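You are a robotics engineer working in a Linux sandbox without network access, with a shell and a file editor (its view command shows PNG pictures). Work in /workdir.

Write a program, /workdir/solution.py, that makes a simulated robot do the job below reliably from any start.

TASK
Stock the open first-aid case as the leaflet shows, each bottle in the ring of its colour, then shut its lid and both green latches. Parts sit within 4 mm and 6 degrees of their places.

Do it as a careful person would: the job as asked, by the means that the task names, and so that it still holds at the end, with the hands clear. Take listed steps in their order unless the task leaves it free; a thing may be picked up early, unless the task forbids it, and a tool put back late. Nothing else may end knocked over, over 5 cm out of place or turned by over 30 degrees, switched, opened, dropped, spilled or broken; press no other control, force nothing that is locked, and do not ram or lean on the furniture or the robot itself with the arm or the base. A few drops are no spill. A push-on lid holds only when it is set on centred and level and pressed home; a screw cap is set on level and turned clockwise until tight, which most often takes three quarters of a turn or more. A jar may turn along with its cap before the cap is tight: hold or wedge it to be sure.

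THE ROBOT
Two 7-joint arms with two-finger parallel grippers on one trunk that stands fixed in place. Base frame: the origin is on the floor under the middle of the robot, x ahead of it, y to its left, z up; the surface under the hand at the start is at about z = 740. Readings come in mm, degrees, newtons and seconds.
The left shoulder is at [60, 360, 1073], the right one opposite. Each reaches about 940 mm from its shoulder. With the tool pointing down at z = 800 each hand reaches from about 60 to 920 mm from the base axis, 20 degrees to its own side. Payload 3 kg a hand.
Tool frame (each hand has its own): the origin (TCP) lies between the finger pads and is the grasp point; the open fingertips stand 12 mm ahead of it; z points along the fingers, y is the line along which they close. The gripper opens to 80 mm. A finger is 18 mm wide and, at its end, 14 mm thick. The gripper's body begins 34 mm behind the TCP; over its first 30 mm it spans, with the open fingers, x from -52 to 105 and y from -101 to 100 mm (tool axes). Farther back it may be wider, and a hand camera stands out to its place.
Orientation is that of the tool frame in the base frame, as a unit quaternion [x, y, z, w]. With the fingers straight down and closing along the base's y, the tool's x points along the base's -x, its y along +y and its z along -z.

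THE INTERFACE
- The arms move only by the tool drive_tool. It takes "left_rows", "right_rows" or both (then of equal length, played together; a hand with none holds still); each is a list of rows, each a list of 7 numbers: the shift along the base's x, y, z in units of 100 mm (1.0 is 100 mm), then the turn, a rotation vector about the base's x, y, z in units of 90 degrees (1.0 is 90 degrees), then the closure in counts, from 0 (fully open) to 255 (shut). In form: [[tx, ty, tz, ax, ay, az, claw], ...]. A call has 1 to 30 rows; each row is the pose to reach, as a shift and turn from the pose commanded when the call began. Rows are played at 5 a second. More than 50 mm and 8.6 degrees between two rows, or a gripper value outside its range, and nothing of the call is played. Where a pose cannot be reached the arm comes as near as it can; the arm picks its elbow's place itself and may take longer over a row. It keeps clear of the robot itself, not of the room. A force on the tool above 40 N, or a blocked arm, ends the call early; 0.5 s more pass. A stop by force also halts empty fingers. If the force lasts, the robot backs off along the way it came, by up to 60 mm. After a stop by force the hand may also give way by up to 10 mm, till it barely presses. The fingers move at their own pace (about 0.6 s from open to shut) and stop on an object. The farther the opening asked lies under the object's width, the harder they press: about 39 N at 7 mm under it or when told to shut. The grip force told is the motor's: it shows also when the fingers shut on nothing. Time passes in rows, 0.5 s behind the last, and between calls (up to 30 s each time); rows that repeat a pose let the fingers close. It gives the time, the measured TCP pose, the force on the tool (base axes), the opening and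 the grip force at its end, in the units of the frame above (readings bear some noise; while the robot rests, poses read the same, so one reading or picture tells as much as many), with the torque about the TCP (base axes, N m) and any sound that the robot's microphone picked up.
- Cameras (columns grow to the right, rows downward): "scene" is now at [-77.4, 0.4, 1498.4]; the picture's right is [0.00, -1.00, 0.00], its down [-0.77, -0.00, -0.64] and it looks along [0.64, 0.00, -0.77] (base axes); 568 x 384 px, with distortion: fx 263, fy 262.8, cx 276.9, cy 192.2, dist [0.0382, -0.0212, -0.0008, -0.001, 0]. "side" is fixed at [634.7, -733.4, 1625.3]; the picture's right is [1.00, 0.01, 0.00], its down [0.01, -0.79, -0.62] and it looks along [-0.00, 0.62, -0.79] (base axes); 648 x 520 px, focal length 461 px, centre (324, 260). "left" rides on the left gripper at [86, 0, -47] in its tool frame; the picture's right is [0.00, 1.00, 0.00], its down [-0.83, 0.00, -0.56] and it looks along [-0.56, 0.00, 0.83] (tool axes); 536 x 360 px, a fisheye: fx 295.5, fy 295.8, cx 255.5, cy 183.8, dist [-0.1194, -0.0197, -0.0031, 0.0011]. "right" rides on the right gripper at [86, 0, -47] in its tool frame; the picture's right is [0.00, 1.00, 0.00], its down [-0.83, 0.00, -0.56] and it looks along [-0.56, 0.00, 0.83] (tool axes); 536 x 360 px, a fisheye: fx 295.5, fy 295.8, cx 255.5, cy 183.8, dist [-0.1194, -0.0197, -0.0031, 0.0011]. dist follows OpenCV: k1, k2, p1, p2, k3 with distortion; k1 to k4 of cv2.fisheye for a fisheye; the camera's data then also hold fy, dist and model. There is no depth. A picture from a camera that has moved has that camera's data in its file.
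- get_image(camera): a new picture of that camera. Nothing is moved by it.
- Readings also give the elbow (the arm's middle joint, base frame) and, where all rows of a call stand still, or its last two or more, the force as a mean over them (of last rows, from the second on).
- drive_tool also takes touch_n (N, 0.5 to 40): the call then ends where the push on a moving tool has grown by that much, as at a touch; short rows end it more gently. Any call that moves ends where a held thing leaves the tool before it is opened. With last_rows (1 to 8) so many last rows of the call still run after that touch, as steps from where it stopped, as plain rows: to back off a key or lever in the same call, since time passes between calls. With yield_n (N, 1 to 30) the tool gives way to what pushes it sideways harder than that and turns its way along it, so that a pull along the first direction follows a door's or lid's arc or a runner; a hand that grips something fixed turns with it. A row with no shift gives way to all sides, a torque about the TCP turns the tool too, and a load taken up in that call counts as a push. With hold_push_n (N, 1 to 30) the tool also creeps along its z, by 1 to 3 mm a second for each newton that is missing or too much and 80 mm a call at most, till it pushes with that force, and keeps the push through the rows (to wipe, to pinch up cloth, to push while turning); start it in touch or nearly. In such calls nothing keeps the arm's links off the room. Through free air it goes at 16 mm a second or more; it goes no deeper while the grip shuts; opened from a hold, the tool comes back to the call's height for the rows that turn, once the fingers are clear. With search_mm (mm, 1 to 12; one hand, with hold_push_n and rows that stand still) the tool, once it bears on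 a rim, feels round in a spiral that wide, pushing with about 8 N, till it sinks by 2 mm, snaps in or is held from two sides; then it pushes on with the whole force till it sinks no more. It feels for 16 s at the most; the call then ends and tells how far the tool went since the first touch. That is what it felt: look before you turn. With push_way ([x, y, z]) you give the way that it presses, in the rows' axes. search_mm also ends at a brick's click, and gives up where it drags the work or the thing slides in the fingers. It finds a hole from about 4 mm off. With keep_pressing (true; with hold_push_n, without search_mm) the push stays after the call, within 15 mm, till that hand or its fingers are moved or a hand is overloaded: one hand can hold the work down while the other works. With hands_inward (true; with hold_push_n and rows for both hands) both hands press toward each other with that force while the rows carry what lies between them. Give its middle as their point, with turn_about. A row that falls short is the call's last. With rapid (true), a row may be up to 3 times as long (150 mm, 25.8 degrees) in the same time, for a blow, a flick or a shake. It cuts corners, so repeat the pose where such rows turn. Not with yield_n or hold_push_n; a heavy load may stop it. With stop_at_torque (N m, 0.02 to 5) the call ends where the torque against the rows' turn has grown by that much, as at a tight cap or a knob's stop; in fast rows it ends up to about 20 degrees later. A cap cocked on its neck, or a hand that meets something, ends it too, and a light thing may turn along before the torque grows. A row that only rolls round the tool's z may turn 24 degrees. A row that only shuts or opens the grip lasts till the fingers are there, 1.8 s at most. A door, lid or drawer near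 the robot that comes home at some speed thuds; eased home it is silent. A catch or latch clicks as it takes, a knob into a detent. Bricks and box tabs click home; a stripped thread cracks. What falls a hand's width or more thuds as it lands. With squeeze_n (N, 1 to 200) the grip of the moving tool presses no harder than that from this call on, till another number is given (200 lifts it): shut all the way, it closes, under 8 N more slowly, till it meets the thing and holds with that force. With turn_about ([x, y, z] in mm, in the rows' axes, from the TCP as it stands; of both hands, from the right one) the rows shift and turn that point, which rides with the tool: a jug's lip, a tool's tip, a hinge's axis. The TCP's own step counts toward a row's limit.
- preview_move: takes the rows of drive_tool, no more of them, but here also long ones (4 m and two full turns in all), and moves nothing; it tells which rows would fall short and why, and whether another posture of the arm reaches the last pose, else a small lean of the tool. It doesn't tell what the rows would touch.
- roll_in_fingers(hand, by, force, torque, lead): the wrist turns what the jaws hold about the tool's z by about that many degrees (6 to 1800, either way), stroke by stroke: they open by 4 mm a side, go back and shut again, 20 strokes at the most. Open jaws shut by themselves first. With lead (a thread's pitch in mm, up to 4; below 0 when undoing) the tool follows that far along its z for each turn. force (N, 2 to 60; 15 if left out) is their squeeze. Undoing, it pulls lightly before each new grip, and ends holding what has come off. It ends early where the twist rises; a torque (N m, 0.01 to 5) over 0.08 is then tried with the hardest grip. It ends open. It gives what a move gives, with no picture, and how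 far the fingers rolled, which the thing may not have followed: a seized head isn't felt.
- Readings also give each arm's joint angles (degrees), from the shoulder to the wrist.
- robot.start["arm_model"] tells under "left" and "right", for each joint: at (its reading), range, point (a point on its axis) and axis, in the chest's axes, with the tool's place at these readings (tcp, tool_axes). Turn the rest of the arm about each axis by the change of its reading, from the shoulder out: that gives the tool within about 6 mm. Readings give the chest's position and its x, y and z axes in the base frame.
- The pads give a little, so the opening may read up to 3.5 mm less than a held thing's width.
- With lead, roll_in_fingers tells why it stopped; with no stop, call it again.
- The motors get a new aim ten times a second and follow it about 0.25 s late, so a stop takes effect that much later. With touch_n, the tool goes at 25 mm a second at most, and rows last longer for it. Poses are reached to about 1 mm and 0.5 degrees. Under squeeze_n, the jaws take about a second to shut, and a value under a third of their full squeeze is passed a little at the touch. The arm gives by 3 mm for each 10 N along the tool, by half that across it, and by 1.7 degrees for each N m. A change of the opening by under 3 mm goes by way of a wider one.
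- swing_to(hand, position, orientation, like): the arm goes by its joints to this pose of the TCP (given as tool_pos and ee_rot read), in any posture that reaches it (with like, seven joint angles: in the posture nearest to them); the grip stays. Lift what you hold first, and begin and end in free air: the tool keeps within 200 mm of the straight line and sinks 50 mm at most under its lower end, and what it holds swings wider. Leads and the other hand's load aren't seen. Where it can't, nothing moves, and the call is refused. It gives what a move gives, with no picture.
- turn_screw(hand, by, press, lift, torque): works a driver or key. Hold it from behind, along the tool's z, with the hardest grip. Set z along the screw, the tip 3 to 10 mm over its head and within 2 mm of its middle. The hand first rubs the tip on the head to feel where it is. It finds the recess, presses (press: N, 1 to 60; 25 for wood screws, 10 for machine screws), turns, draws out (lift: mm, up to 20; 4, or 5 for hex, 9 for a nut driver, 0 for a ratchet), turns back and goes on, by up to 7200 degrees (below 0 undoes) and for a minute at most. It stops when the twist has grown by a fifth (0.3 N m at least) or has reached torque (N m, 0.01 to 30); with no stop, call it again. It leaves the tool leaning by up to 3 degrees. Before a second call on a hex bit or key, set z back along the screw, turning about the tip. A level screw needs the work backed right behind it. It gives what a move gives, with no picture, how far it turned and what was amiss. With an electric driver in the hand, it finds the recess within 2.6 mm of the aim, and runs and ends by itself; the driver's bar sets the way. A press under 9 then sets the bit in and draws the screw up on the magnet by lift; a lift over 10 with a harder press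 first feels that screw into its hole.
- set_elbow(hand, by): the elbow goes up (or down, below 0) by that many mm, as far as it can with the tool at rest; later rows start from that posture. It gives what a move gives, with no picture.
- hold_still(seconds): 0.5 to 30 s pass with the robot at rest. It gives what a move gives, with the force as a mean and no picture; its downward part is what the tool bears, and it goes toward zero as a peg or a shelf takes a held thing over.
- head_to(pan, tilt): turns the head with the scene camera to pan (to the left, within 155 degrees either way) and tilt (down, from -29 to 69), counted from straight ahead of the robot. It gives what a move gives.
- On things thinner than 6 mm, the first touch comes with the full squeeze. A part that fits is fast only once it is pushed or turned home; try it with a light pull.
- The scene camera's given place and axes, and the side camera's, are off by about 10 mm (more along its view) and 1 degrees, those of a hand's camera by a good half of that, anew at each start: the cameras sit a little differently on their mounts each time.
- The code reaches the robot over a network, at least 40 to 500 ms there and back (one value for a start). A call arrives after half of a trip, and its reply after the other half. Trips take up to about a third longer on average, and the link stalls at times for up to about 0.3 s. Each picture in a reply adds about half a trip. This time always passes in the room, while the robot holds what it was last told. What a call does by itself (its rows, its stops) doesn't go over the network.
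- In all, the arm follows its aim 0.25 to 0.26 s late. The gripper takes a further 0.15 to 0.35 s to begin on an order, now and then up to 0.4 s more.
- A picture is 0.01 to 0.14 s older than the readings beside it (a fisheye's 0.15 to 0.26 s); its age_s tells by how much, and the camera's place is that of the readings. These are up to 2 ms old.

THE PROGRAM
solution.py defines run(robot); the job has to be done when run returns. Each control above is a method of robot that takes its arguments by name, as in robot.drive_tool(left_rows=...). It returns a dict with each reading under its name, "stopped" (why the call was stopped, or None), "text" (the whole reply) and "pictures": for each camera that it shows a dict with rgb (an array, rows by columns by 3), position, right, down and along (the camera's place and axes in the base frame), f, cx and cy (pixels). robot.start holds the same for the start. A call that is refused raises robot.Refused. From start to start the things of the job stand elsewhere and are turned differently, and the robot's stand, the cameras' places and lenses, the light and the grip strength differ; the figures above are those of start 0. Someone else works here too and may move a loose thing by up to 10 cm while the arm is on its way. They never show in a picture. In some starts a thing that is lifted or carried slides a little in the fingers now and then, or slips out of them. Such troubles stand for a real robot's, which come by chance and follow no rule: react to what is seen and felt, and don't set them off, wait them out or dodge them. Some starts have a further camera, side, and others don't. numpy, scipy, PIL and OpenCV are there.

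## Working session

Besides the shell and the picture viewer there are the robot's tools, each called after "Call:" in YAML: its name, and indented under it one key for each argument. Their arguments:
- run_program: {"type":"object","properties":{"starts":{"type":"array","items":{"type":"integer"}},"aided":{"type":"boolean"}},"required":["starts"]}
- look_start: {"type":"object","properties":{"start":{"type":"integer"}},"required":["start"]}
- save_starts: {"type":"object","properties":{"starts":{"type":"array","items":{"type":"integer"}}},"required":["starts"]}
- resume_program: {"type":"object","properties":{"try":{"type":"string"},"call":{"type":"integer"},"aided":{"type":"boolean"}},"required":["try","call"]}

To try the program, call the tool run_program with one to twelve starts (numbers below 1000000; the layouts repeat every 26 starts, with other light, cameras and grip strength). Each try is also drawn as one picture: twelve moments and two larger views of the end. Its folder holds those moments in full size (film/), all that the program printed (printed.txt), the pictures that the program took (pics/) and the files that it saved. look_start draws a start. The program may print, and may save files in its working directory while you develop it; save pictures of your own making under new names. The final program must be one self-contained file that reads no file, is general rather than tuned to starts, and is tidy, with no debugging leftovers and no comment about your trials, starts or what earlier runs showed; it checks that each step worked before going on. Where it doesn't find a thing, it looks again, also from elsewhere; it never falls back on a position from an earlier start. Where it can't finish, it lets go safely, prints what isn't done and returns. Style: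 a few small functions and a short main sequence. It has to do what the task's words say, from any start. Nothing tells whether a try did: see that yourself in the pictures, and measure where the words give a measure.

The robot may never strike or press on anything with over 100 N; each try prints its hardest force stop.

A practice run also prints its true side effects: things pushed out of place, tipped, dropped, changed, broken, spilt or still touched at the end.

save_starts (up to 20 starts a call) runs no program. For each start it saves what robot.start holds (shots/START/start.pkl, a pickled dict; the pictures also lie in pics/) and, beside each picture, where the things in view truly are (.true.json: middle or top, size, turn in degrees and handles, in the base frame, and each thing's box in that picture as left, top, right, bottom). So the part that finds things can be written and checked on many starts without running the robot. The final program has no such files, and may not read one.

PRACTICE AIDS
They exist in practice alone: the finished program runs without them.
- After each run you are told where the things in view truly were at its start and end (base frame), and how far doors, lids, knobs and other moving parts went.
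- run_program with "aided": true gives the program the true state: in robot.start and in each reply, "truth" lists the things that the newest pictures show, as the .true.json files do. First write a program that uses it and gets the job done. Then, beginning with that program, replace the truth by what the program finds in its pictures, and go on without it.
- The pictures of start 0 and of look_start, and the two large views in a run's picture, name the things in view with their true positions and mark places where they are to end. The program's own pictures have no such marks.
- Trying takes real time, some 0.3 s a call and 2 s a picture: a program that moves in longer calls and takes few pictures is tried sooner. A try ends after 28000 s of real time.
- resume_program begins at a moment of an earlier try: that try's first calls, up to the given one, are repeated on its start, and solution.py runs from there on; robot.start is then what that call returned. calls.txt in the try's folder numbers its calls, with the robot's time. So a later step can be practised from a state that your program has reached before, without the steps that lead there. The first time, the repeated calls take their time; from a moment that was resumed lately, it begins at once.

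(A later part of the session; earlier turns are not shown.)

```bash
cd /workdir && cat src/c_*.py src/d_*.py src/e_*.py
```

```text
# ---------------------------------------------------------------- the arms' geometry

LINKS = [(0, 0, 0), (0, 0, -90), (0, 316, 90), (82.5, 0, 90), (-82.5, 384, -90), (0, 0, 90), (88, 0, 90)]
LINK_POSES = [turn(x=twist) @ shift(length, 0, offset) for length, offset, twist in LINKS]
FLANGE_TO_TOOL = shift(z=207) @ turn(z=180)


def joint_pose(index, radians):
    """The poses of a link in the frame of the one before, for an array of joint angles."""
    spin = np.tile(np.eye(4), (len(radians), 1, 1))
    spin[:, 0, 0] = spin[:, 1, 1] = np.cos(radians)
    spin[:, 1, 0], spin[:, 0, 1] = np.sin(radians), -np.sin(radians)
    return LINK_POSES[index] @ spin


class Chain:
    """Forward and inverse kinematics of one arm. A posture is seven angles as the robot reads them."""

    def __init__(self, start, side):
        model = start["arm_model"][side]
        mirror = 1 if side == "right" else -1
        self.signs = np.array([mirror, 1, mirror, -1, mirror, -1, mirror])
        self.zeros = np.array([0, 0, 0, 0, 0, 180, 0])
        self.shoulder = np.add(start["chest position"], model["point"][0]).round()
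        self.low, self.high = np.array(model["range"]).T

    def frames(self, postures):
        """The poses of the seven links and the tool, for each posture."""
        radians = np.radians(np.atleast_2d(postures) * self.signs + self.zeros)
        poses = [shift(*self.shoulder)]
        for index in range(7):
            poses.append(poses[-1] @ joint_pose(index, radians[:, index]))
        return np.stack(poses[1:] + [poses[-1] @ FLANGE_TO_TOOL], axis=1)

    def tool(self, posture):
        return self.frames(posture)[0, -1]

    def slack(self, postures):
        """How far the joint nearest to its end is from it."""
        return np.minimum(postures - self.low, self.high - postures).min(axis=-1)

    def postures(self, pose):
        """Postures that reach a tool pose, sampled along the last joint."""
        roll = np.radians(np.tile(np.arange(self.low[6], self.high[6], 4.0), 2) * self.signs[6])
        wrist = pose @ inv(FLANGE_TO_TOOL) @ inv(joint_pose(6, roll))
        back = (inv(wrist) @ np.r_[self.shoulder, 1])[:, :3]
        upper, fore = np.hypot(316, 82.5), np.hypot(384, 82.5)
        with np.errstate(invalid="ignore"):
            bend = np.arccos(((back ** 2).sum(1) - upper ** 2 - fore ** 2) / (2 * upper * fore))
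            elbow = -bend - np.arctan2(82.5, 316) - np.arctan2(82.5, 384)
            across = 82.5 - 82.5 * np.cos(elbow) - 316 * np.sin(elbow)
            along = 82.5 * np.sin(elbow) - 316 * np.cos(elbow) - 384
            twist = np.arcsin(back[:, 2] / across)
        twist[len(twist) // 2:] = np.pi - twist[len(twist) // 2:]
        nod = np.arctan2(along, across * np.cos(twist)) - np.arctan2(back[:, 1], back[:, 0])
        lower = joint_pose(3, elbow) @ joint_pose(4, twist) @ joint_pose(5, nod)
        top = wrist[:, :3, :3] @ lower[:, :3, :3].transpose(0, 2, 1)
        first = np.c_[np.arctan2(top[:, 1, 2], top[:, 0, 2]), np.arccos(np.clip(top[:, 2, 2], -1, 1)),
                      np.arctan2(top[:, 2, 1], -top[:, 2, 0]), elbow, twist, nod, roll]
        second = first * [1, -1, 1, 1, 1, 1, 1] + [np.pi, 0, np.pi, 0, 0, 0, 0]
        found = (np.degrees(np.r_[first, second]) - self.zeros) * self.signs
        found = (found[np.isfinite(found).all(1)] - self.low) % 360 + self.low
        return found[self.slack(found) > 3]

    def follow(self, posture, goal):
        """The postures that the arm passes when the tool is driven straight to a pose, or None."""
        start = self.tool(posture)
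        whole = step_to(start, goal)
        count = int(max(norm(whole[:3]) / 12, norm(whole[3:]) / 4)) + 1
        path = [np.array(posture, float)]
        for share in np.arange(1, count + 1) / count:
            posture, aim = path[-1], nudged(start, whole * share)
            for _ in range(8):
                frames = self.frames(posture)[0]
                miss = step_to(frames[-1], aim)
                if norm(miss) < 0.3:
                    break
                axes = frames[:7, :3, 2] * self.signs[:, None]
                levers = np.cross(axes, frames[-1, :3, 3] - frames[:7, :3, 3]) / 1000
                change = np.linalg.pinv(np.c_[levers, axes].T) @ np.r_[np.degrees(miss[:3] / 1000), miss[3:]]
                posture = posture + change / max(1, abs(change).max() / 8)
            if norm(miss) > 0.5 or self.slack(posture) < 1.5:
                return None
            path.append(posture)


# ---------------------------------------------------------------- moving an arm

CAMERA = shift(85.8, 0, -47.25) @ turn(y=-34.21) @ turn(z=90)
LINK_BALLS = np.array([                       # link, centre, radius; for the right arm
    (2, 0, 0, -200, 62), (2, 0, 0, -90, 62), (3, 0, 0, 55, 64), (3, 0, 0, -55, 64), (3, -82, 90, 0, 62),
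    (4, 0, 0, -235, 58), (4, 0, 25, -180, 56), (4, 0, 70, -135, 46), (4, 0, 88, -88, 42),
    (4, 0, 85, -42, 48), (4, 0, 72, 0, 56), (5, 0, 0, -17, 53), (5, 0, 0, 17, 53), (5, 45, 0, 0, 52),
    (5, 88, 38, 0, 52), (6, 0, 0, 15, 48), (6, 0, 0, 70, 54)], float)
HAND_BALLS = [(7, 0, 62, -70, 62), (7, 0, -62, -70, 62), (7, 0, 0, -40, 68), (7, 90, 0, -62, 36)]
HAND_BOXES = np.array([                       # x, y and z ranges in the tool frame
    (-20, 20, -102, 102, -62, -34), (-26, 26, -104, 104, -118, -62), (-34, 34, -90, 90, -148, -108),
    (-52, -20, -17, 17, -82, -43), (20, 80, -6, 6, -100, -66)], float)
CAMERA_BOX = np.array((74, 112, -14, 14, -84, -47), float)
FINGER_BOXES = np.array([(-9, 9, 0, 14, -6, 12), (-9.5, 9.5, 4, 17.5, -11, -6), (-10, 10, 4, 22, -17, -11),
                         (-11, 11, 4, 26.5, -34, -17)])
AMPLE = 25.0


def box_distance(boxes, points):
    """The least distance between any of the boxes and any of the points; negative inside."""
    low, high, points = boxes.T[0::2, :, None], boxes.T[1::2, :, None], np.ascontiguousarray(points.T)
    points = points.compress(((points > low.min(1) - 28) & (points < high.max(1) + 28)).all(0), axis=1)[:, None]
    beyond = np.maximum(low - points, points - high)
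    return (norm(np.maximum(beyond, 0), axis=0) + np.minimum(beyond.max(0), 0)).min(initial=np.inf)


def finger_boxes(opening):
    one = FINGER_BOXES + np.array([0, 0, 1, 1, 0, 0]) * opening / 2
    return np.r_[one, one[:, [0, 1, 3, 2, 4, 5]] * [1, 1, -1, -1, 1, 1]]


class Space:
    """The obstacles around one arm, as points. Room is the clearance, less a margin for the coarser parts."""

    def __init__(self, arm, points):
        self.arm, self.points = arm, np.asfortranarray(np.r_[points, [(0, 0, 0)]])
        self.tree = cKDTree(self.points, balanced_tree=False)
        self.fingers = finger_boxes(arm.width)
        self.load = moved(arm.held.offset, arm.held.shape.skin[::3]) if arm.held else ()
        self.body = np.r_[HAND_BOXES, [CAMERA_BOX + np.repeat(arm.mount[:3, 3] - CAMERA[:3, 3], 2)]]
        self.others, self.other_radii = arm.other.balls(arm.other.parked)

    def as_it_stands(self):
        """The same with the other arm where it is now, rather than parked."""
        space = copy(self)
        space.others = self.arm.other.balls(self.arm.other.posture)[0]
        return space

    def with_hand(self, opening, load=()):
        space = copy(self)
        space.fingers, space.load = finger_boxes(opening), load
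        return space

    def clears(self, points):
        """Whether the hand keeps off some points in its own frame."""
        return min(box_distance(self.body, points), box_distance(self.fingers, points)) > 2

    def load_room(self, pose):
        if not len(self.load):
            return AMPLE
        points = moved(pose, self.load)
        return min(self.tree.query(points, distance_upper_bound=AMPLE + 5)[0].min(), points[:, 2].min() - TABLE) - 4

    def hand_room(self, pose):
        near = moved(inv(pose), self.points[(abs(self.points - moved(pose, (10, 0, -60))) < 160).all(1)])
        room = min(AMPLE, self.load_room(pose))
        for boxes, margin in ((self.fingers, 0), (self.body, 2)):
            lowest = np.minimum(boxes[:, 0::2] * pose[2, :3], boxes[:, 1::2] * pose[2, :3]).sum(1).min() + pose[2, 3]
            room = min(room, box_distance(boxes, near) - margin, (lowest - TABLE - margin) * 2)
        return room

    def link_room(self, postures):
        centres, radii = self.arm.balls(postures)
        links = len(LINK_BALLS)
        gaps = self.tree.query(centres[:, :links], distance_upper_bound=100)[0]
        gaps = (np.minimum(gaps, centres[:, :links, 2] - TABLE) - radii[:links]).min(1)
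        apart = norm(centres[:, :, None] - self.others[0], axis=3) - radii[:, None] - self.other_radii
        return np.minimum(np.minimum(gaps - 6, apart.min((1, 2)) - 10), AMPLE)

    def room(self, postures, enough=0.0):
        """The least room along a path; the search ends early once it is under enough."""
        room = self.link_room(postures).min()
        for pose in self.arm.chain.frames(postures)[:, -1]:
            if room < enough:
                break
            room = min(room, self.hand_room(pose))
        return room


class Arm:
    """One arm with its gripper and camera."""

    def __init__(self, robot, side):
        self.robot, self.side, self.other = robot, side, None
        self.chain = Chain(robot.start, side)
        self.mirror = self.chain.signs[0]
        self.parked = min(self.chain.postures(shift(330, -380 * self.mirror, 1230) @ downward()), key=self.awkwardness)
        self.mount, self.white = CAMERA, None
        self.claw, self.held, self.clicks = 0.0, None, 0
        self.read(robot.start)
        self.aim = self.pose

    def read(self, reply):
        self.posture = np.array(reply[self.side + "_joint angles"], float)
        self.pose = shift(*reply[self.side + "_tool_pos"])
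        self.pose[:3, :3] = Rotation.from_quat(reply[self.side + "_ee_rot"]).as_matrix()
        self.force = np.array(reply[self.side + "_ft_force"], float)
        self.width = reply[self.side + "_gripper_width"]

    def note(self, reply):
        """Takes over a reply's readings and tells why the call was stopped, if it was."""
        self.read(reply)
        self.other.read(reply)
        self.clicks += sum(line.count("click") for line in reply["text"].splitlines() if line.startswith("heard"))
        return reply["stopped"]

    def balls(self, postures):
        """Spheres that cover the arm: their centres for each posture, and their radii."""
        balls = np.r_[LINK_BALLS, HAND_BALLS]
        balls[balls[:, 0] == 4, 2] *= self.mirror
        frames = self.chain.frames(postures)[:, balls[:, 0].astype(int)]
        return np.einsum("nbij,bj->nbi", frames[..., :3, :3], balls[:, 1:4]) + frames[..., :3, 3], balls[:, 4]

    def awkwardness(self, postures):
        """Grows with a low elbow, a folded wrist, a stretched arm and joints near their ends."""
        postures = np.atleast_2d(postures)
        first, _, third, elbow, twist, nod, _ = postures.T
        return ((abs(first) + abs(third)) / 60 + abs(twist) / 45 + np.maximum(20 - self.chain.slack(postures), 0) / 4
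                + np.maximum(50 - elbow, 0) / 6 + np.maximum(nod - 125, 0) / 5)

    def drive(self, *goals, pace=30.0, rest=0, **options):
        """Moves the tool in straight lines through poses, by pace mm a row. Tells why it stopped early."""
        poses, last = [], self.aim
        for goal in goals:
            step = step_to(last, goal)
            count = int(max(norm(step[:3]) / pace, norm(step[3:]) / min(7, pace * 0.6))) + 1
            poses += [nudged(last, step * share) for share in np.arange(1, count + 1) / count]
            last = goal
        poses += [last] * rest
        for first in range(0, len(poses), 30):
            batch = poses[first:first + 30]
            rows = [(step_to(self.aim, pose) / np.repeat([100, 90], 3)).tolist() + [self.claw] for pose in batch]
            stopped = self.note(self.robot.drive_tool(**{self.side + "_rows": rows}, **options))
            if stopped or norm(step_to(self.pose, batch[-1])) > 8:
                self.aim = self.pose
                return stopped or "the arm fell short"
            self.aim = batch[-1]
        return None

    def move(self, *goals, **options):
        """Like drive, for a way that should be free."""
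        stopped = self.drive(*goals, **options)
        if stopped:
            raise Trouble(f"a move was stopped: {stopped}")

    def jaws(self, opening, squeeze=200):
        self.claw = float(np.clip(255 * (1 - opening / 80), 0, 255))
        self.drive(rest=4, squeeze_n=squeeze)

    def swing(self, posture):
        pose = self.chain.tool(posture)
        try:
            stopped = self.note(self.robot.swing_to(
                hand=self.side, position=pose[:3, 3].tolist(), like=posture.tolist(),
                orientation=Rotation.from_matrix(pose[:3, :3]).as_quat().tolist()))
        except self.robot.Refused as refusal:
            raise Trouble(f"a swing was refused: {refusal}") from None
        self.aim = self.pose if stopped else pose
        if stopped:
            raise Trouble(f"a swing was stopped: {stopped}")

    def look(self):
        self.note(self.robot.hold_still(seconds=0.5))
        view = View(self.robot.get_image(camera=self.side)["pictures"][self.side], self)
        self.pose = view.tool
        return view

    def looking(self, target, yaw, dip, distance):
        """The tool pose from which the camera looks at a point, toward yaw and down by dip."""
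        pose = downward(yaw, 55.8 - dip)
        pose[:3, 3] = target - moved(pose @ self.mount, (0, 0, distance))
        return pose


# ---------------------------------------------------------------- measuring in pictures

def sample(image, pixels, way=cv2.INTER_LINEAR):
    """The image's values at an array of pixels."""
    flat = pixels.reshape(-1, 2).astype(np.float32)
    grid = np.resize(flat, (len(flat) // 1000 + 1, 1000, 2)) if len(flat) else np.zeros((1, 1, 2), np.float32)
    values = cv2.remap(image, grid, None, way, borderMode=cv2.BORDER_REPLICATE)
    return values.reshape(-1, *image.shape[2:])[:len(flat)].reshape(*pixels.shape[:-1], *image.shape[2:])


class View:
    """A picture from a hand's camera."""

    def __init__(self, picture, arm):
        self.arm, self.rgb = arm, picture["rgb"].astype(np.float32)
        self.focal, self.centre = np.array([picture["f"], picture["fy"]]), np.array([picture["cx"], picture["cy"]])
        self.bulge = np.r_[1, picture["dist"]][::-1]
        axes = np.transpose([picture["right"], picture["down"], picture["along"]])
        self.tool = arm.pose.copy()
        self.tool[:3, :3] = Rotation.from_matrix(axes @ CAMERA[:3, :3].T).as_matrix()
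        self.usable = np.zeros(self.rgb.shape[:2], np.float32)
        cv2.circle(self.usable[4:-4, 4:-4], (self.centre - 4).astype(int), 250, 1, -1)
        self.open = self.usable.copy()
        self.cover(self.tool, finger_boxes(arm.width))
        if moved(inv(self.tool @ arm.mount), arm.other.pose[:3, 3])[2] > 120:
            self.cover(arm.other.pose, np.r_[finger_boxes(arm.other.width), HAND_BOXES, [CAMERA_BOX]])

    def cover(self, pose, boxes):
        """Takes what some boxes hide out of the open part of the picture."""
        for box in boxes + np.tile([-2.0, 2.0], 3):
            corners = self.project(moved(pose, list(product(*box.reshape(3, 2)))))
            cv2.fillConvexPoly(self.open, cv2.convexHull(corners.astype(np.int32)), 0)

    @property
    def eye(self):
        return (self.tool @ self.arm.mount)[:3, 3]

    def project(self, points):
        local = moved(inv(self.tool @ self.arm.mount), points)
        aside = np.hypot(local[..., 0], local[..., 1]) + 1e-9
        slant = np.minimum(np.arctan2(aside, local[..., 2]), 1.35)
        return local[..., :2] * (slant * np.polyval(self.bulge, slant ** 2) / aside)[..., None] * self.focal + self.centre

    def sees(self, points, parts):
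        seen = sample(self.open, self.project(points)) > 0.99
        for part in parts:
            seen[seen] = ~part.hides(self.eye, points[seen])
        return seen

    def edges(self, part, others):
        """The points of the part's edges that are in sight, and their directions, in the part's frame."""
        points, directions = part.shape.edges(moved(inv(part.pose), self.eye))
        seen = self.sees(moved(part.pose, points), [part, *others])
        return points[seen], directions[seen]

    def profiles(self, pose, edges, reach):
        """Reads the picture across a model's edges. Gives the model's points, how many pixels each moves across
        its edge for a step along each axis, and for each half pixel the strength and place of an edge there."""
        points = moved(pose, edges[0])
        pixels = self.project(points)
        slopes = (self.project(points[:, None] + np.eye(3) * 0.01) - pixels[:, None]) / 0.01
        along = unit(np.einsum("ni,nij->nj", edges[1] @ pose[:3, :3].T, slopes))
        across = along[:, ::-1] * [1, -1]
        offsets = np.arange(-reach - 1, reach + 1.01, 0.5)
        strips = pixels[:, None] + across[:, None] * offsets[:, None] + np.multiply.outer([-1.2, 0, 1.2], along[:, None])
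        colours = sample(self.rgb, strips, cv2.INTER_CUBIC).mean(0)
        steps = norm(colours[:, 2:] - colours[:, :-2], axis=2) / (colours[:, 1:-1].mean(2) + 30)
        before, here, after = steps[:, :-2], steps[:, 1:-1], steps[:, 2:]
        places = offsets[2:-2] + np.clip((after - before) / (2 * here - before - after + 1e-6), -1, 1) / 4
        peaks = np.where((here >= before) & (here > after), here, 0) * sample(self.usable, pixels)[:, None]
        return points, np.einsum("nij,nj->ni", slopes, across), peaks, places

    def match(self, pose, edges, reach):
        """Like profiles, but ends with the place of the likeliest edge for each point, and how sure that is."""
        points, slopes, peaks, places = self.profiles(pose, edges, reach)
        best = np.arange(len(points)), (np.sqrt(peaks) * np.exp(-(places / reach) ** 2)).argmax(1)
        return points, slopes, places[best], sureness(peaks[best])


def sureness(strength):
    return strength ** 2 / (strength ** 2 + 0.07 ** 2)


def leverage(points, slopes, pivot):
    """How far edge points move in the picture for each component of a step about a pivot."""
    return np.c_[slopes, np.radians(np.cross(points - pivot, slopes))]


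def robust_step(rows, misses, weights, scale, stiffness, rest):
    """The step that best cancels the misses, drawn toward rest by a stiffness matrix."""
    step = np.zeros(rows.shape[1])
    for _ in range(5):
        weighted = rows.T * (weights / (1 + ((misses - rows @ step) / scale) ** 2))
        step = np.linalg.solve(weighted @ rows + stiffness, weighted @ misses + stiffness @ rest)
    return step


FLAT = np.array([6, 6, 0.01, 0.005, 0.005, 4])


def scan(part, views, others, freedom):
    """Tries many steps of the part at once, and takes the one that brings most of its edges onto the pictures'."""
    steps = np.random.default_rng(0).uniform(-1, 1, (1200, 6)) * np.linspace(0, 1, 1200)[:, None] ** 0.2 @ freedom.T
    votes = np.zeros(len(steps))
    for view in views:
        edges = view.edges(part, others)
        points, slopes, peaks, _ = view.profiles(part.pose, [row[::len(row) // 400 + 1] for row in edges], 24)
        if len(points):
            gains = cv2.GaussianBlur(np.pad(sureness(peaks), ((0, 0), (6, 6))), (9, 1), 1.6)
            columns = np.round(2 * leverage(points, slopes, part.middle) @ steps.T).astype(int) + gains.shape[1] // 2
            votes += np.take_along_axis(gains, columns.clip(0, gains.shape[1] - 1), 1).sum(0)
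    part.nudge(steps[votes.argmax()])


def refine(part, views, others, freedom=FLAT, axes=np.eye(3), scans=(1, 0.4)):
    """Moves the part till its edges lie on those in the pictures. Freedom tells about how far it may shift
    along and turn round each of the axes. Gives the share of its edges that were found."""
    freedom, first = np.kron(np.eye(2), axes) * freedom, part.centred
    for share in scans:
        scan(part, views, others, freedom * share)
    edges = [view.edges(part, others) for view in views]
    for reach in (3, 2, 1.5, 1.5):
        points, slopes, misses, weights = map(np.concatenate, zip(
            *[view.match(part.pose, seen, reach) for view, seen in zip(views, edges)]))
        part.nudge(robust_step(leverage(points, slopes, part.middle), misses, weights, reach / 3,
                               inv(freedom @ freedom.T), step_to(part.centred, first)))
    return (weights * (abs(misses) < 0.9)).sum() / (len(weights) + 5)


def track(part, views, others, freedom=FLAT, axes=np.eye(3)):
    """Like refine, for a part that most likely is still where it was."""
    first, fits = part.pose, []
    for bonus, scans in ((0.04, ()), (0, (1, 0.4))):
        part.pose = first
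        fits.append((refine(part, views, others, freedom, axes, scans), bonus, part.pose))
    share, _, part.pose = max(fits, key=lambda fit: fit[0] + fit[1])
    return share


def pad_edges(outward=0.0):
    """Points on or beside the sharp edges of the open finger pads, and their directions, in the tool frame."""
    ends = np.array([[(8.6, 42, 10), (8.6, 48.5, 10)], [(8.6, 49.6, -4.5), (8.6, 49.5, 7)],
                     [(-8.6, 41, -5.3), (-8.6, 45.5, -5.45)]]) + np.array([[UP], [(0, 1, 0)], [-UP]]) * outward
    ends = np.r_[ends, ends * [1, -1, 1]]
    return np.vstack([np.linspace(*pair, 10) for pair in ends]), np.repeat(unit(ends[:, 1] - ends[:, 0]), 10, axis=0)


def find_pads(views):
    """Shifts the camera on its hand till the dark finger pads fall where its pictures show them."""
    view, light = views[0], np.log(np.mean([view.rgb for view in views], axis=(0, 3)) + 10)
    steps = np.array(list(product(spread(-14, 14, 0.8), spread(-14, 14, 0.8), spread(-28, 28, 2)))) @ CAMERA[:3, :3].T
    inside, outside = (sample(light, view.project(moved(view.tool, pad_edges(way)[0][::3] - steps[:, None])))
                       for way in (-0.7, 0.7))
    view.arm.mount = shift(*steps[np.minimum(outside - inside, 0.6).sum(1).argmax()]) @ view.arm.mount


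def calibrate(views, parts, reaches):
    """Finds how the cameras sit on their hands, together with the places of parts seen from many sides.
    Gives the share of the edges that were found."""
    arms = list(dict.fromkeys(view.arm for view in views))
    stiffness = np.diag(np.power(np.r_[np.tile((3, 3, 5, 0.3, 0.3, 0.3), len(arms)), np.tile(FLAT, len(parts))], -2.0))
    for reach in reaches:
        found = []
        for view in views:
            matches = [view.match(part.pose, view.edges(part, parts[:1]), reach) for part in parts]
            matches.append(view.match(view.tool, pad_edges(), 4))
            for index, (points, slopes, misses, weights) in enumerate(matches):
                rows = np.zeros((len(points), len(arms) + len(parts), 6))
                rows[:, arms.index(view.arm)] = -leverage(points, slopes, view.eye) @ np.kron(np.eye(2), view.tool[:3, :3])
                if index < len(parts):
                    rows[:, len(arms) + index] = leverage(points, slopes, parts[index].pose[:3, 3])
                found.append((rows.reshape(len(points), len(stiffness)), misses, weights))
        rows, misses, weights = map(np.concatenate, zip(*found))
        steps = robust_step(rows, misses, weights, reach / 3, stiffness, np.zeros(len(stiffness))).reshape(-1, 6)
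        for arm, step in zip(arms, steps):
            arm.mount = nudged(arm.mount, step)
        for part, step in zip(parts, steps[len(arms):]):
            part.pose = nudged(part.pose, step)
    return (weights * (abs(misses) < 0.9)).mean()
```

```bash
cd /workdir && cat src/f_*.py src/g_*.py
```

```text
# ---------------------------------------------------------------- finding things

HUES = {                                      # logs of red / green, blue / green and brightness, and their spreads
    "wood": (0.24, -0.41, -0.5, 0.05, 0.07, 0.5), "white": (0.01, -0.01, -0.1, 0.05, 0.07, 0.5),
    "mint": (-0.085, -0.055, -0.3, 0.04, 0.05, 0.6), "green": (-0.6, -0.58, -1.0, 0.25, 0.13, 0.7),
    "teal": (-0.65, -0.02, -1.3, 0.22, 0.1, 0.6), "blue": (-0.3, 0.34, -0.6, 0.22, 0.14, 0.7),
    "yellow": (0.16, -1.2, -0.2, 0.07, 0.4, 0.6), "brown": (0.48, -0.5, -1.3, 0.12, 0.2, 0.45),
    "pink": (0.39, -0.15, -0.6, 0.07, 0.09, 0.6), "beige": (0.135, -0.2, 0.08, 0.03, 0.04, 0.18)}
WHITE_OVER_WOOD = np.array([1.55, 1.88, 2.78])
WORKTOP = np.array([(200, -720), (1080, 760)])
CELL, LAYER = 4.0, 8.0


def table_grid(area, height=0.0, cell=CELL):
    x, y = np.meshgrid(*[np.arange(low, high, cell) for low, high in np.transpose(area)], indexing="ij")
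    return np.dstack([x, y, np.full(x.shape, TABLE + height)])


def usual_colour(views, points, others):
    points = points.reshape(-1, 3)
    return np.median(np.vstack([sample(view.rgb, view.project(points[view.sees(points, others)])) for view in views]), axis=0)


def likeness(view, rgb):
    """How much pixels look like each of the named colours, from 0 to 1."""
    logs = np.log(rgb / view.arm.white + 0.04, dtype=np.float32)
    traits = logs[..., 0] - logs[..., 1], logs[..., 2] - logs[..., 1], logs.max(-1)
    odds = np.stack([(1 + sum(((trait - hue[index]) / hue[index + 3]) ** 2 for index, trait in enumerate(traits)) / 4) ** -4
                     for hue in HUES.values()], axis=-1)
    return odds / (odds.sum(-1, keepdims=True) + 0.002)


def agreement(part, views, others):
    """How well the pictures show the part's colours where they would be in sight, from 0 to 1."""
    shape, stride = part.shape, len(part.shape.skin) // 1500 + 1
    points, normals = moved(part.pose, shape.skin[::stride]), shape.normals[::stride] @ part.pose[:3, :3].T
    expected = shape.colours[::stride, None] == np.array(list(HUES))
    alike, areas = np.zeros(len(HUES)), np.full(len(HUES), 1e-9)
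    for view in views:
        facing = (unit(view.eye - points) * normals).sum(1) - 0.2
        seen = facing > 0
        seen[seen] = view.sees(points[seen], [part, *others])
        alike += facing[seen] @ (expected[seen] * likeness(view, sample(view.rgb, view.project(points[seen]))))
        areas += facing[seen] @ expected[seen]
    return np.exp(np.average(np.log(alike / areas + 0.01), weights=np.sqrt(areas)))


class ColourMap:
    """For each spot over an area of the table, how much the pictures agree that it has a colour."""

    def __init__(self, views, area, screens=()):
        self.views, self.area, self.layers = views, area, {}
        self.stacks = [(likeness(view, view.rgb) * 255).astype(np.uint8) for view in views]
        self.trusts = [view.open.copy() for view in views]
        for (view, trust), part in product(zip(views, self.trusts), screens):
            hull = cv2.convexHull(view.project(moved(part.pose, part.shape.rims[:, :3])).astype(np.int32))
            trust *= cv2.fillConvexPoly(np.ones_like(trust), hull, 0.03)

    def layer(self, colour, level):
        if level not in self.layers:
            spots, total, whole = table_grid(self.area, level * LAYER), 0, 0.001
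            for view, stack, trust in zip(self.views, self.stacks, self.trusts):
                pixels = view.project(spots)
                weight = sample(trust, pixels) * (400 / norm(spots - view.eye, axis=2).astype(np.float32)) ** 4
                total, whole = total + sample(stack, pixels) * weight[..., None], whole + weight
            self.layers[level] = dict(zip(HUES, np.moveaxis(total, 2, 0).copy() / whole / 255))
        return self.layers[level][colour]

    def share(self, colour, points):
        """For each spot, how much of a colour the points meet when they are shifted there."""
        cells = np.round(points / (CELL, CELL, LAYER)).astype(int)
        (rows, columns), rim = self.layer(colour, cells[0, 2]).shape, abs(cells[:, :2]).max()
        total = np.zeros((rows + 2 * rim, columns + 2 * rim), np.float32)
        for row, column, level in cells:
            total[rim - row:, rim - column:][:rows, :columns] += self.layer(colour, level)
        return total[rim:, rim:][:rows, :columns] / len(cells)

    def guesses(self, shape, lie, yaws, allowed, count):
        """The likeliest poses of a shape that lies on the table in a given way: its colours
        should be where it is, and not round it."""
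        points, chance = moved(lie, shape.skin), np.random.default_rng(0)
        upper = (shape.normals @ lie[2, :3] > -0.3) & (points[:, 2] > 1) & (shape.colours != "plain")
        colours, areas = np.unique(shape.colours[upper], return_counts=True)
        low, high = points[upper].min(0), points[upper].max(0)
        around = outline(*((high - low)[:2] / 2 + 12), 12, 12)[0] + (low + high)[:2] / 2
        spots = table_grid(self.area)
        scores = np.tile(allowed(spots).astype(np.float32), (len(yaws), 1, 1))
        for colour, weight in zip(colours, areas ** 0.5 / (areas ** 0.5).sum()):
            inside = chance.choice(points[upper & (shape.colours == colour)], 80)
            outside = np.c_[around, np.full(len(around), np.percentile(inside[:, 2], 70))]
            for score, yaw in zip(scores, yaws):
                contrast = self.share(colour, moved(turn(z=yaw), inside)) - 0.7 * self.share(colour, moved(turn(z=yaw), outside))
                score *= np.maximum(contrast, 0.01) ** weight
        poses = []
        for _ in range(count):
            index, row, column = np.unravel_index(scores.argmax(), scores.shape)
            poses.append(shift(*spots[row, column]) @ turn(z=yaws[index]) @ lie)
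            alike = abs((yaws - yaws[index] + 180) % 360 - 180) < 50
            scores[np.multiply.outer(alike, norm(spots - spots[row, column], axis=2) < 15 + (high - low)[:2].min() / 3)] = 0
        return poses


def nearest_views(views, point, others, count=4):
    """The pictures that show a point best."""
    return sorted(views, key=lambda view: norm(view.eye - point) + 1000 * (not view.sees(point[None], [])[0])
                  + 400 * (not view.sees(point[None], others)[0]))[:count]


# ---------------------------------------------------------------- planning moves

def tightness(room):
    return 12 / (np.maximum(room, 0) + 1)


def best_postures(space, pose):
    """The cost and posture of the easiest few clear ways to hold the tool at a pose."""
    postures = space.arm.chain.postures(pose)
    costs = space.arm.awkwardness(postures) + abs(postures - space.arm.posture).max(1) / 200
    easiest = np.argsort(costs)[:40]
    if not len(easiest):
        return []
    rooms = space.link_room(postures[easiest])
    costs = costs[easiest] + tightness(rooms / 2)
    return [(costs[index], postures[easiest[index]]) for index in np.argsort(costs) if rooms[index] > 0][:5:2]


def lifts(space, posture):
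    """Clear paths up from a posture, to several heights, with their lengths."""
    chain = space.arm.chain
    pose = chain.tool(posture)
    inward = unit((chain.shoulder - pose[:3, 3]) * [1, 1, 0])
    enough = min(space.room(posture[None], -99) - 1, 2)
    found = [(0, posture[None])]
    for height in (50, 110, 180, 260, 350):
        for back in (0, 50, 120) * bool(pose[2, 3] + height < TABLE + 560):
            path = chain.follow(posture, shift(*(UP * height + inward * back)) @ pose)
            if path is not None and space.room(path[::-2], enough) >= enough:
                found.append((height + back, path))
                break
    return found


def travel(space, posture):
    """Takes the arm to a posture by the lowest clear way: up, across by its joints, and down."""
    arm, space = space.arm, space.as_it_stands()
    ways = sorted(product(lifts(space, arm.posture), lifts(space, posture)), key=lambda way: way[0][0] + way[1][0])
    for enough, ((_, up), (_, down)) in product((AMPLE, 12, 5), ways):
        sweep = abs(down[-1] - up[-1])
        if space.room(np.linspace(up[-1], down[-1], int(sweep @ [4, 3, 3, 3, 2, 2, 1] / 10) + 2), enough) >= enough:
            arm.move(*[arm.chain.tool(top) for top in up[1:][-1:]])
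            for stop in np.linspace(up[-1], down[-1], int((sweep * [2, 2, 2, 2, 2, 2, 1]).max() / 140) + 2)[1:]:
                arm.swing(stop)
            arm.move(*[arm.chain.tool(end) for end in down[:-1][:1]])
            return
    raise Trouble("there is no clear way for the arm")


def go_to(space, poses):
    """Takes the tool to the first of some poses that it can get to."""
    space = space.as_it_stands()
    for pose in poses:
        for _, posture in best_postures(space, pose)[:1]:
            if space.room(posture[None], 15) >= 15:
                return travel(space, posture)
    raise Trouble("the arm cannot get there")


class Approach:
    """A way into a tool pose: the shifts from the pose to pass and the postures on the way, outermost first."""

    def __init__(self, cost, shifts=(), postures=(), twin=None):
        self.cost, self.shifts, self.postures, self.twin = cost, shifts, postures, twin

    def __bool__(self):
        return len(self.shifts) > 0


def way_out(space, loaded, pose, posture, shifts):
    """The room and the postures on a way out of a pose. The load counts after the first leg."""
    room, postures = AMPLE, [posture]
    for index, step in enumerate(shifts):
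        path = space.arm.chain.follow(postures[-1], shift(*step) @ pose)
        if path is None or room <= 0:
            return -1, None
        room = min(room, (loaded if index else space).room(path[1:]))
        postures += list(path[1:])
    above = (loaded.hand_room(shift(*(shifts[-1] + UP * height)) @ pose) for height in range(40, 280, 45))
    return min(room, *above) if room > 0 else room, np.array(postures)


def best_approach(space, loaded, options, exits, bound):
    """The cheapest approach to any of some options, each a cost, a tool pose and the twin it is for."""
    best = Approach(bound)
    starts = [(cost + effort, pose, twin, posture) for cost, pose, twin in options
              for effort, posture in best_postures(space, pose)]
    for cost, pose, twin, posture in sorted(starts, key=lambda start: start[0])[:18]:
        for detour, shifts in exits(pose):
            if cost + detour + 1.5 < best.cost:
                room, postures = way_out(space, loaded, pose, posture, shifts)
                if room > 0 and cost + detour + tightness(room) < best.cost:
                    best = Approach(cost + detour + tightness(room), shifts[::-1], postures[::-1], twin)
    return best


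def within_reach(arm, pose):
    return pose[2, 2] < -0.4 and abs(pose[2, 1]) < 0.135 and len(arm.chain.postures(pose)) > 0


RELEASE, HOPELESS = 2.6, 70.0


def pick_opening(width):
    return min(width + 16, 80)


def pick_exits(pose):
    aside = [turn(z=yaw)[:3, 0] * far + UP * 50 for far in (70, 130) for yaw in range(0, 360, 45)]
    return [(0, [UP * 28, UP * 75]), (1, [UP * 28, UP * 28 - pose[:3, 2] * 70]), *[(3, [UP * 28, step]) for step in aside]]


def plan_pick(space, item, grip, bound):
    empty = space.with_hand(pick_opening(item.width))
    loaded = space.with_hand(item.width, moved(inv(grip), item.shape.skin[::3]))
    takes = [(cost, item.pose @ twin @ grip, twin) for cost, twin in item.takes]
    rooms = [(empty.hand_room(take[1]), *take) for take in takes if within_reach(space.arm, take[1])]
    options = [(cost + tightness(room), pose, twin) for room, cost, pose, twin in rooms if room > 0.5]
    return best_approach(empty, loaded, options, pick_exits, bound)


def release_height(space, item, pose):
    """How far above a tool pose the fingers first have room to let go, and that room; None if too high."""
    empty = space.with_hand(item.width + RELEASE)
    if empty.hand_room(shift(z=item.drop) @ pose) > 0.4:
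        for height in range(0, item.drop + 1, 2):
            room = empty.hand_room(shift(z=height) @ pose)
            if room > 0.4:
                return height, room
    return None


def plan_place(space, item, grip, frame, berths, bound=HOPELESS):
    """The approach for letting an item go over any of some berths in a frame."""
    def exits(pose):
        return [(0, [UP * max(TABLE + 125 - moved(pose, loaded.load)[:, 2].min(), 60)])]

    loaded = space.with_hand(item.width, moved(inv(grip), item.shape.skin[::3]))
    options = []
    for berth in berths:
        pose = frame @ berth @ grip
        release = within_reach(space.arm, pose) and release_height(space, item, pose)
        if release:
            options.append((release[0] / 4 + tightness(release[1]) / 3, shift(z=release[0]) @ pose, berth))
    return best_approach(space.with_hand(item.width + RELEASE), loaded, options, exits, bound)


def plan_fetch(space, item, direct, bound=HOPELESS):
    """The best grip on an item and the approach to it, or None. A direct grip also suits the item's seat."""
    best = None
    for cost, grip in item.grips:
        if cost + 7 > bound:
            break
        skin = moved(inv(grip), item.shape.skin)
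        if space.with_hand(pick_opening(item.width)).clears(skin):
            pick = plan_pick(space, item, grip, bound - cost - 3)
            if pick and direct:
                place = plan_place(space, item, grip, item.host.pose, item.berths, bound - cost - pick.cost)
                cost, pick = cost + place.cost, place and pick
            if pick:
                pick.cost += cost
                best, bound = (grip, pick), pick.cost - 1
    return best


def plan_stroke(spaces, options):
    """The cheapest way to pass a row of tool poses, each in its own space, from 75 mm over the first on.
    Each option is a cost, the poses and the twin it is for."""
    best, arm = Approach(HOPELESS), spaces[0].arm
    for cost, poses, twin in options:
        if cost + 4 < best.cost and all(space.hand_room(pose) > 1 for space, pose in zip(spaces, poses)):
            for _, posture in best_postures(spaces[0], shift(z=75) @ poses[0]):
                postures, room = [posture], AMPLE
                for space, pose in zip(spaces, poses):
                    path = arm.chain.follow(postures[-1], pose) if room > 1 else None
                    room = -1 if path is None else min(room, space.room(path[-1:]))
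                    postures += [] if path is None else [path[-1]]
                total = cost + arm.awkwardness(np.array(postures)).max() + tightness(room)
                if room > 1 and total < best.cost:
                    best = Approach(total, [UP * 75, UP * 20], postures, twin)
    return best
```

```bash
cd /workdir && cat src/h_*.py src/i_*.py
```

```text
# ---------------------------------------------------------------- knowing where things are

HINGE, LATCH_PIVOT = shift(0, 90, 75), shift(0, -180.7, 17.8)
WALL_GAP = 16
TABLE_LOOKS = [(450, -360, 0, 85), (800, -360, 0, 68), (830, -70, 20, 57), (640, -400, -80, 75)]


class World:
    """Both arms, and all that has been seen on the table."""

    def __init__(self, robot):
        self.arms = left, right = Arm(robot, "left"), Arm(robot, "right")
        left.other, right.other = right, left
        self.case, self.rack = Part("case", CASE), Part("rack", RACK)
        self.lid = Part("lid", LID, base=self.case)
        self.latches = [Part("latch", LATCH, base=self.lid) for _ in SIDES]
        self.steps = leaflet_steps(self.case)
        self.items = sum(self.steps, [])
        self.furniture = np.zeros((0, 3))
        self.worktop = WORKTOP
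        self.lid_angle, self.latch_angles = np.inf, [np.inf, np.inf]

    def set_lid(self, lid_angle, latch_angles):
        self.lid_angle, self.latch_angles = float(lid_angle), list(latch_angles)
        self.lid.offset = HINGE @ turn(x=-lid_angle)
        for latch, side, latch_angle in zip(self.latches, SIDES, latch_angles):
            latch.offset = shift(80 * side) @ LATCH_PIVOT @ turn(x=-latch_angle)

    def solids(self, *but):
        """The parts that hide what is behind them."""
        parts = [self.case, self.rack, *self.latches, *[item for item in self.items if not item.lost]]
        return [part for part in parts if part.offset is not None and part not in but]

    def kit(self):
        """The case and all that moves along with it."""
        return [self.case, self.lid, *self.latches, *[item for item in self.items if isinstance(item.base, Part)]]

    @contextmanager
    def supposing(self, pose, lid_angle=None):
        """For planning as if the case stood at another pose, or its lid at another angle."""
        actual, self.case.pose = (self.case.pose, self.lid_angle), pose
        self.set_lid(self.lid_angle if lid_angle is None else lid_angle, self.latch_angles)
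        try:
            yield
        finally:
            self.case.pose = actual[0]
            self.set_lid(actual[1], self.latch_angles)

    def space(self, arm, *but):
        parts = self.solids(arm.held, *but) + [self.lid] * (self.lid.offset is not None and self.lid not in but)
        return Space(arm, np.vstack([self.furniture] + [part.skin for part in parts]))

    def on_table(self, spots, margin=0):
        return ((spots[..., :2] > self.worktop[0] + margin) & (spots[..., :2] < self.worktop[1] - margin)).all(-1)

    def carrier(self):
        """The arm that holds something, if one does."""
        return next((arm for arm in self.arms if arm.held), None)

    def arms_for(self, point):
        return sorted(self.arms, key=lambda arm: norm(arm.chain.shoulder - point))


def park(world, arm):
    if abs(arm.posture - arm.parked).max() > 10:
        travel(world.space(arm), arm.parked)


def looks_at(world, arm, sights):
    """Pictures from those of some sights that the arm can get to; each is a point, a yaw, a dip and a distance."""
    views = []
    park(world, arm.other)
    if arm.claw and not arm.held:
        arm.jaws(80)
    for target, yaw, dip, distance in sights:
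        poses = [arm.looking(np.array(target), yaw + aside, dip - flatter, distance + back) for aside, back, flatter
                 in product((0, 25, -25), (0, 70, 150), (0, 12, 24))]
        try:
            go_to(world.space(arm), poses)
            views.append(arm.look())
        except Trouble:
            continue
    return views


def rating(part, views, others, freedom=FLAT, axes=np.eye(3)):
    """Fits a part to the pictures, and tells how well its edges and colours agree with them."""
    return refine(part, views, others, freedom, axes) * agreement(part, views, others)


def greenness(views, points):
    """How green the pictures are at each row of points."""
    total, count = 0, 1e-6
    for view in views:
        pixels = view.project(points)
        red, green, blue = np.moveaxis(sample(view.rgb, pixels) / view.arm.white + 0.04, -1, 0)
        seen = sample(view.open, pixels)
        total, count = total + (np.clip(np.log(green / np.maximum(red, blue)), 0, 0.3) * seen).sum(-1), count + seen.sum(-1)
    return total / count / 0.3


def find_lid(world, views):
    """Reads the angles of the lid and its latches off their green, and tells how much of it there was."""
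    lids, flaps = np.arange(0, 125.0), np.arange(0, 150.0, 3)
    flap = np.array(list(product((-18, 0, 18), [0], spread(-38, -2, 6))))
    flap = np.array([[moved(shift(80 * side) @ LATCH_PIVOT @ turn(x=-by), flap) for by in flaps] for side in SIDES])
    poses = [world.case.pose @ HINGE @ turn(x=-by) for by in lids]
    rims = greenness(views, np.array([moved(pose, LID_RIM.rims[::3, :3]) for pose in poses]))
    latches = greenness(views, np.array([moved(pose, flap) for pose in poses]))
    scores = 2 * rims + latches.max(2).mean(1)
    world.set_lid(lids[scores.argmax()], [np.median(flaps[row >= row.max() * 0.97]) for row in latches[scores.argmax()]])
    return scores.max()


def find_case(world, views):
    """Finds the case anywhere on the table. Its lid tells its back from its front."""
    case, found = world.case, []
    for case.pose in ColourMap(views, WORKTOP).guesses(CASE, np.eye(4), np.arange(0, 180, 4), world.on_table, 4):
        share = refine(case, views, [], FLAT * 2.5)
        for case.pose in [case.pose @ twin for twin in TWO_WAYS]:
            found.append((share * find_lid(world, views), case.pose))
    score, case.pose = max(found, key=lambda guess: guess[0])
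    find_lid(world, views)
    return score


def case_sights(world, arm):
    return [(world.case.middle, yaw * arm.mirror, dip, 400) for yaw, dip in ((-70, 80), (10, 62), (100, 70))]


def meet_the_case(world):
    """Finds the case, and calibrates the hands' cameras on it. Gives the pictures taken."""
    views = []
    for arm in world.arms:
        arm.move(shift(z=max(TABLE + 440 - arm.pose[2, 3], 0)) @ arm.pose)
    for x, yaw in ((540, 55), (600, 0), (450, 100)):
        for arm in world.arms:
            views += looks_at(world, arm, [((x, 30, TABLE), yaw * arm.mirror, 64, 590)])
            own = [view for view in views if view.arm is arm]
            arm.white = usual_colour(own, table_grid([(300, -500), (900, 500)], cell=15), []) * WHITE_OVER_WOOD
            find_pads(own)
        if find_case(world, views) > 0.4:
            break
    else:
        raise Trouble("the case is nowhere to be seen")
    for arm in world.arms[::-1]:
        views += looks_at(world, arm, case_sights(world, arm) + table_sights(arm))
        own = [view for view in views if view.arm is arm]
        floor = moved(world.case.pose, table_grid([(-110, -55), (110, 55)], 4 - TABLE, 8))
        arm.white = usual_colour(own, floor, [world.case, world.lid])
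        find_pads(own)
    refine(world.case, views, [], FLAT * 1.5)
    if calibrate(views, [world.case], (8, 6, 5, 4, 3, 3, 2, 2, 1.5, 1.5)) < 0.35:
        raise Trouble("the cameras could not be calibrated")
    find_lid(world, views)
    world.case.lost = False
    return views


def table_sights(arm, aside=0):
    return [((x, y * arm.mirror, TABLE), (yaw + aside) * arm.mirror, dip, 420 / np.sin(np.radians(dip)))
            for x, y, yaw, dip in TABLE_LOOKS]


def tried(world, views, shape, pose, freedom, axes):
    """The rating of a shape near a guessed pose, and the pose that fits best there."""
    part, others = Part("guess", shape, pose), [world.case, *world.latches]
    return rating(part, nearest_views(views, part.middle, others + [world.lid]), others, freedom, axes), part.pose


def candidates(world, colours, shape, lies, is_round):
    """The ratings and poses of the places where a shape may lie, best first."""
    found = []
    for lie in lies:
        yaws = np.zeros(1) if is_round and abs(lie[2, 2]) > 0.5 else np.arange(0, 360, 6)
        freedom = FLAT * np.r_[0.8 + abs(lie[:2, :3]) @ shape.size / 70, 1, 1, 1, 1.2 if len(yaws) > 1 else 0.001]
        found += [tried(world, colours.views, shape, pose, freedom, (pose @ inv(lie))[:3, :3])
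                  for pose in colours.guesses(shape, lie, yaws, world.on_table, 6)]
    return sorted(found, key=lambda guess: -guess[0])


def is_taken(world, shape, pose):
    """Whether something else is known to be where a shape would be."""
    points = moved(pose, shape.skin[::7])
    return any((part.shape.distance(moved(inv(part.pose), points)) < 3).mean() > 0.3 for part in world.solids())


def find_items(world, colours, items, upright, enough):
    """Seeks lost items in a colour map, large ones first."""
    for item in sorted(items, key=lambda item: -norm(item.shape.size)):
        for score, pose in candidates(world, colours, item.shape, item.lies[:1 if upright else None], item.round):
            if score > enough and not is_taken(world, item.shape, pose):
                item.base, item.pose, item.lost = None, pose, False
                break


def find_rack(world, colours, enough):
    """Finds the rack with its dividers, taking care not to mistake one of them for the other."""
    _, pose = candidates(world, colours, FULL_RACK, ONE_WAY, False)[0]
    score, pose = max((tried(world, colours.views, FULL_RACK, pose @ shift(x, y) @ twin, FLAT * [3, 1, 1, 1, 1, 1], pose[:3, :3])
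                       for x, y, twin in product((0, 25, -25), (0, 50, -50), TWO_WAYS)), key=lambda guess: guess[0])
    if score > enough:
        world.rack.pose = pose
        for divider, side in zip(world.items, SIDES):
            divider.pose, divider.lost = pose @ shift(0, 25 * side, 6), False


def blobs(mask, width):
    """A mask without what is narrower than a width."""
    return cv2.morphologyEx(mask.astype(np.uint8), cv2.MORPH_OPEN, np.ones((int(width / CELL) | 1,) * 2))


def map_worktop(world, colours):
    wood = table_grid(WORKTOP)[blobs(colours.layer("wood", 0) > 0.25, 40) > 0, :2]
    world.worktop = np.array([wood.min(0), wood.max(0)])


def map_furniture(world, colours):
    """Takes the table's far and left ends for walls, and all else on it that is neither wood nor known for heaps."""
    spots, (far, left) = table_grid(WORKTOP), world.worktop[1] + WALL_GAP
    heights = spread(TABLE, TABLE + 800, 16)
    walls = [*product([far], spread(WORKTOP[0, 1], left, 16), heights[:30]), *product(spread(0, far, 16), [left], heights)]
    known = cKDTree(np.vstack([part.skin for part in world.solids() + [world.lid]])[:, :2])
    unknown = known.query(spots[..., :2], distance_upper_bound=16)[0] > 15
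    strange = 1 - blobs(1 - blobs((colours.layer("wood", 0) < 0.1) & unknown & (spots[..., 0] > 320), 24), 50)
    tops = np.clip((distance_transform_edt(strange, (CELL, CELL * 5)) - CELL) * 1.75, 46, 280)
    heaps = (spots + tops[..., None] * UP)[::2, ::2][strange[::2, ::2] > 0]
    heaps = heaps[(heaps[:, :2] < world.worktop[1] - 8).all(1)]
    world.furniture = np.vstack([walls, heaps, heaps - UP * 15, heaps - UP * 30])


def take_stock(world, views):
    """Finds everything on the table."""
    colours = ColourMap(views, WORKTOP, [world.case, world.lid])
    map_worktop(world, colours)
    find_rack(world, colours, 0.2)
    find_items(world, colours, world.items[2:], True, 0.15)
    map_furniture(world, colours)


# ---------------------------------------------------------------- making way

WALL_GRIPS = pitched([(0, shift(-38, -81.85, 79) @ twin @ downward()) for twin in TWO_WAYS])[:10]
WALL_OPENING = 12


def slide_path(start, end):
    step = step_to(start, end)
    return [nudged(start, step * share) for share in spread(0, 1, 1 / (norm(step * [1, 1, 0, 0, 0, 4]) / 15 + 1))]


def case_stands(world, fixed):
    """The poses that the case can be slid to, nearest first, each with the loose items that are in the way.
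    Those with none come first."""
    start, kit = world.case.pose, world.kit()
    own = cKDTree(moved(inv(start), np.vstack([world.case.skin, world.lid.skin])))
    loose = [item for item in world.solids(*kit, *fixed) if isinstance(item, Item)]
    groups = [np.vstack([world.furniture] + [part.skin[::5] for part in world.solids(*kit, *loose)])] + [item.skin[::5] for item in loose]
    points, firsts = np.vstack(groups), np.cumsum([0] + [len(group) for group in groups[:-1]])

    def gaps(pose):
        return np.minimum.reduceat(own.query(moved(inv(pose), points), distance_upper_bound=25)[0], firsts)

    least, crowded = np.minimum(gaps(start) - 1, 15), []
    steps = [np.array([x, y, 0, 0, 0, yaw]) for x, y, yaw in product(range(-320, 161, 40), range(-200, 201, 40), range(-60, 61, 20))]
    for step in sorted(steps, key=lambda step: norm(step * [1, 1, 0, 0, 0, 4]))[1:]:
        pose = nudged(start, step)
        handy = max(norm((pose[:3, 3] - arm.chain.shoulder)[:2]) for arm in world.arms) < 770
        if handy and world.on_table(moved(pose, CASE.rims[:, :3]), 20).all() and gaps(pose)[0] > 15:
            hit = np.any([gaps(between) < least for between in slide_path(start, pose)], axis=0)
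            if not hit.any():
                yield pose, []
            elif not hit[0]:
                crowded.append((pose, [item for item, is_hit in zip(loose, hit[1:]) if is_hit]))
    yield from sorted(crowded, key=lambda stand: sum(norm(item.shape.size) for item in stand[1]))


def plan_slide(world, arm, goal):
    """The approach to the case's front wall by which an arm can slide it to a pose."""
    path = slide_path(world.case.pose, goal)[:-1:3] + [goal]
    spaces = []
    for pose in path + [goal]:
        with world.supposing(pose):
            spaces.append(world.space(arm).with_hand(WALL_OPENING))
    return plan_stroke(spaces, [(cost, [pose @ grip for pose in path + [shift(z=90) @ goal]], grip) for cost, grip in WALL_GRIPS])


def plan_way(world, items):
    """Seeks a stand for the case where it no longer keeps an arm from one of some items. Gives the items that
    are in the way, the stand, and the arm and approach for sliding it there; or None."""
    kit, picks = world.kit(), []
    for item, arm in product(items, world.arms):
        space = world.space(arm, item, *kit)
        for cost, grip in item.grips[:0 if item in kit else None]:
            if sum(pick[:2] == (item, arm) for pick in picks) < 6:
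                picks += [(item, arm, pick.postures[::-3]) for pick in [plan_pick(space, item, grip, 30 - cost)] if pick]
    for pose, in_the_way in case_stands(world, items) if picks else ():
        with world.supposing(pose):
            points = np.vstack([part.skin for part in kit])
            spaces = {arm: Space(arm, points) for arm in world.arms}
            helps = any(spaces[arm].with_hand(pick_opening(item.width)).room(postures, 12) >= 12 for item, arm, postures in picks)
        for arm in world.arms_for(world.case.middle) * helps:
            approach = plan_slide(world, arm, pose)
            if approach:
                return in_the_way, pose, arm, approach
    return None
```

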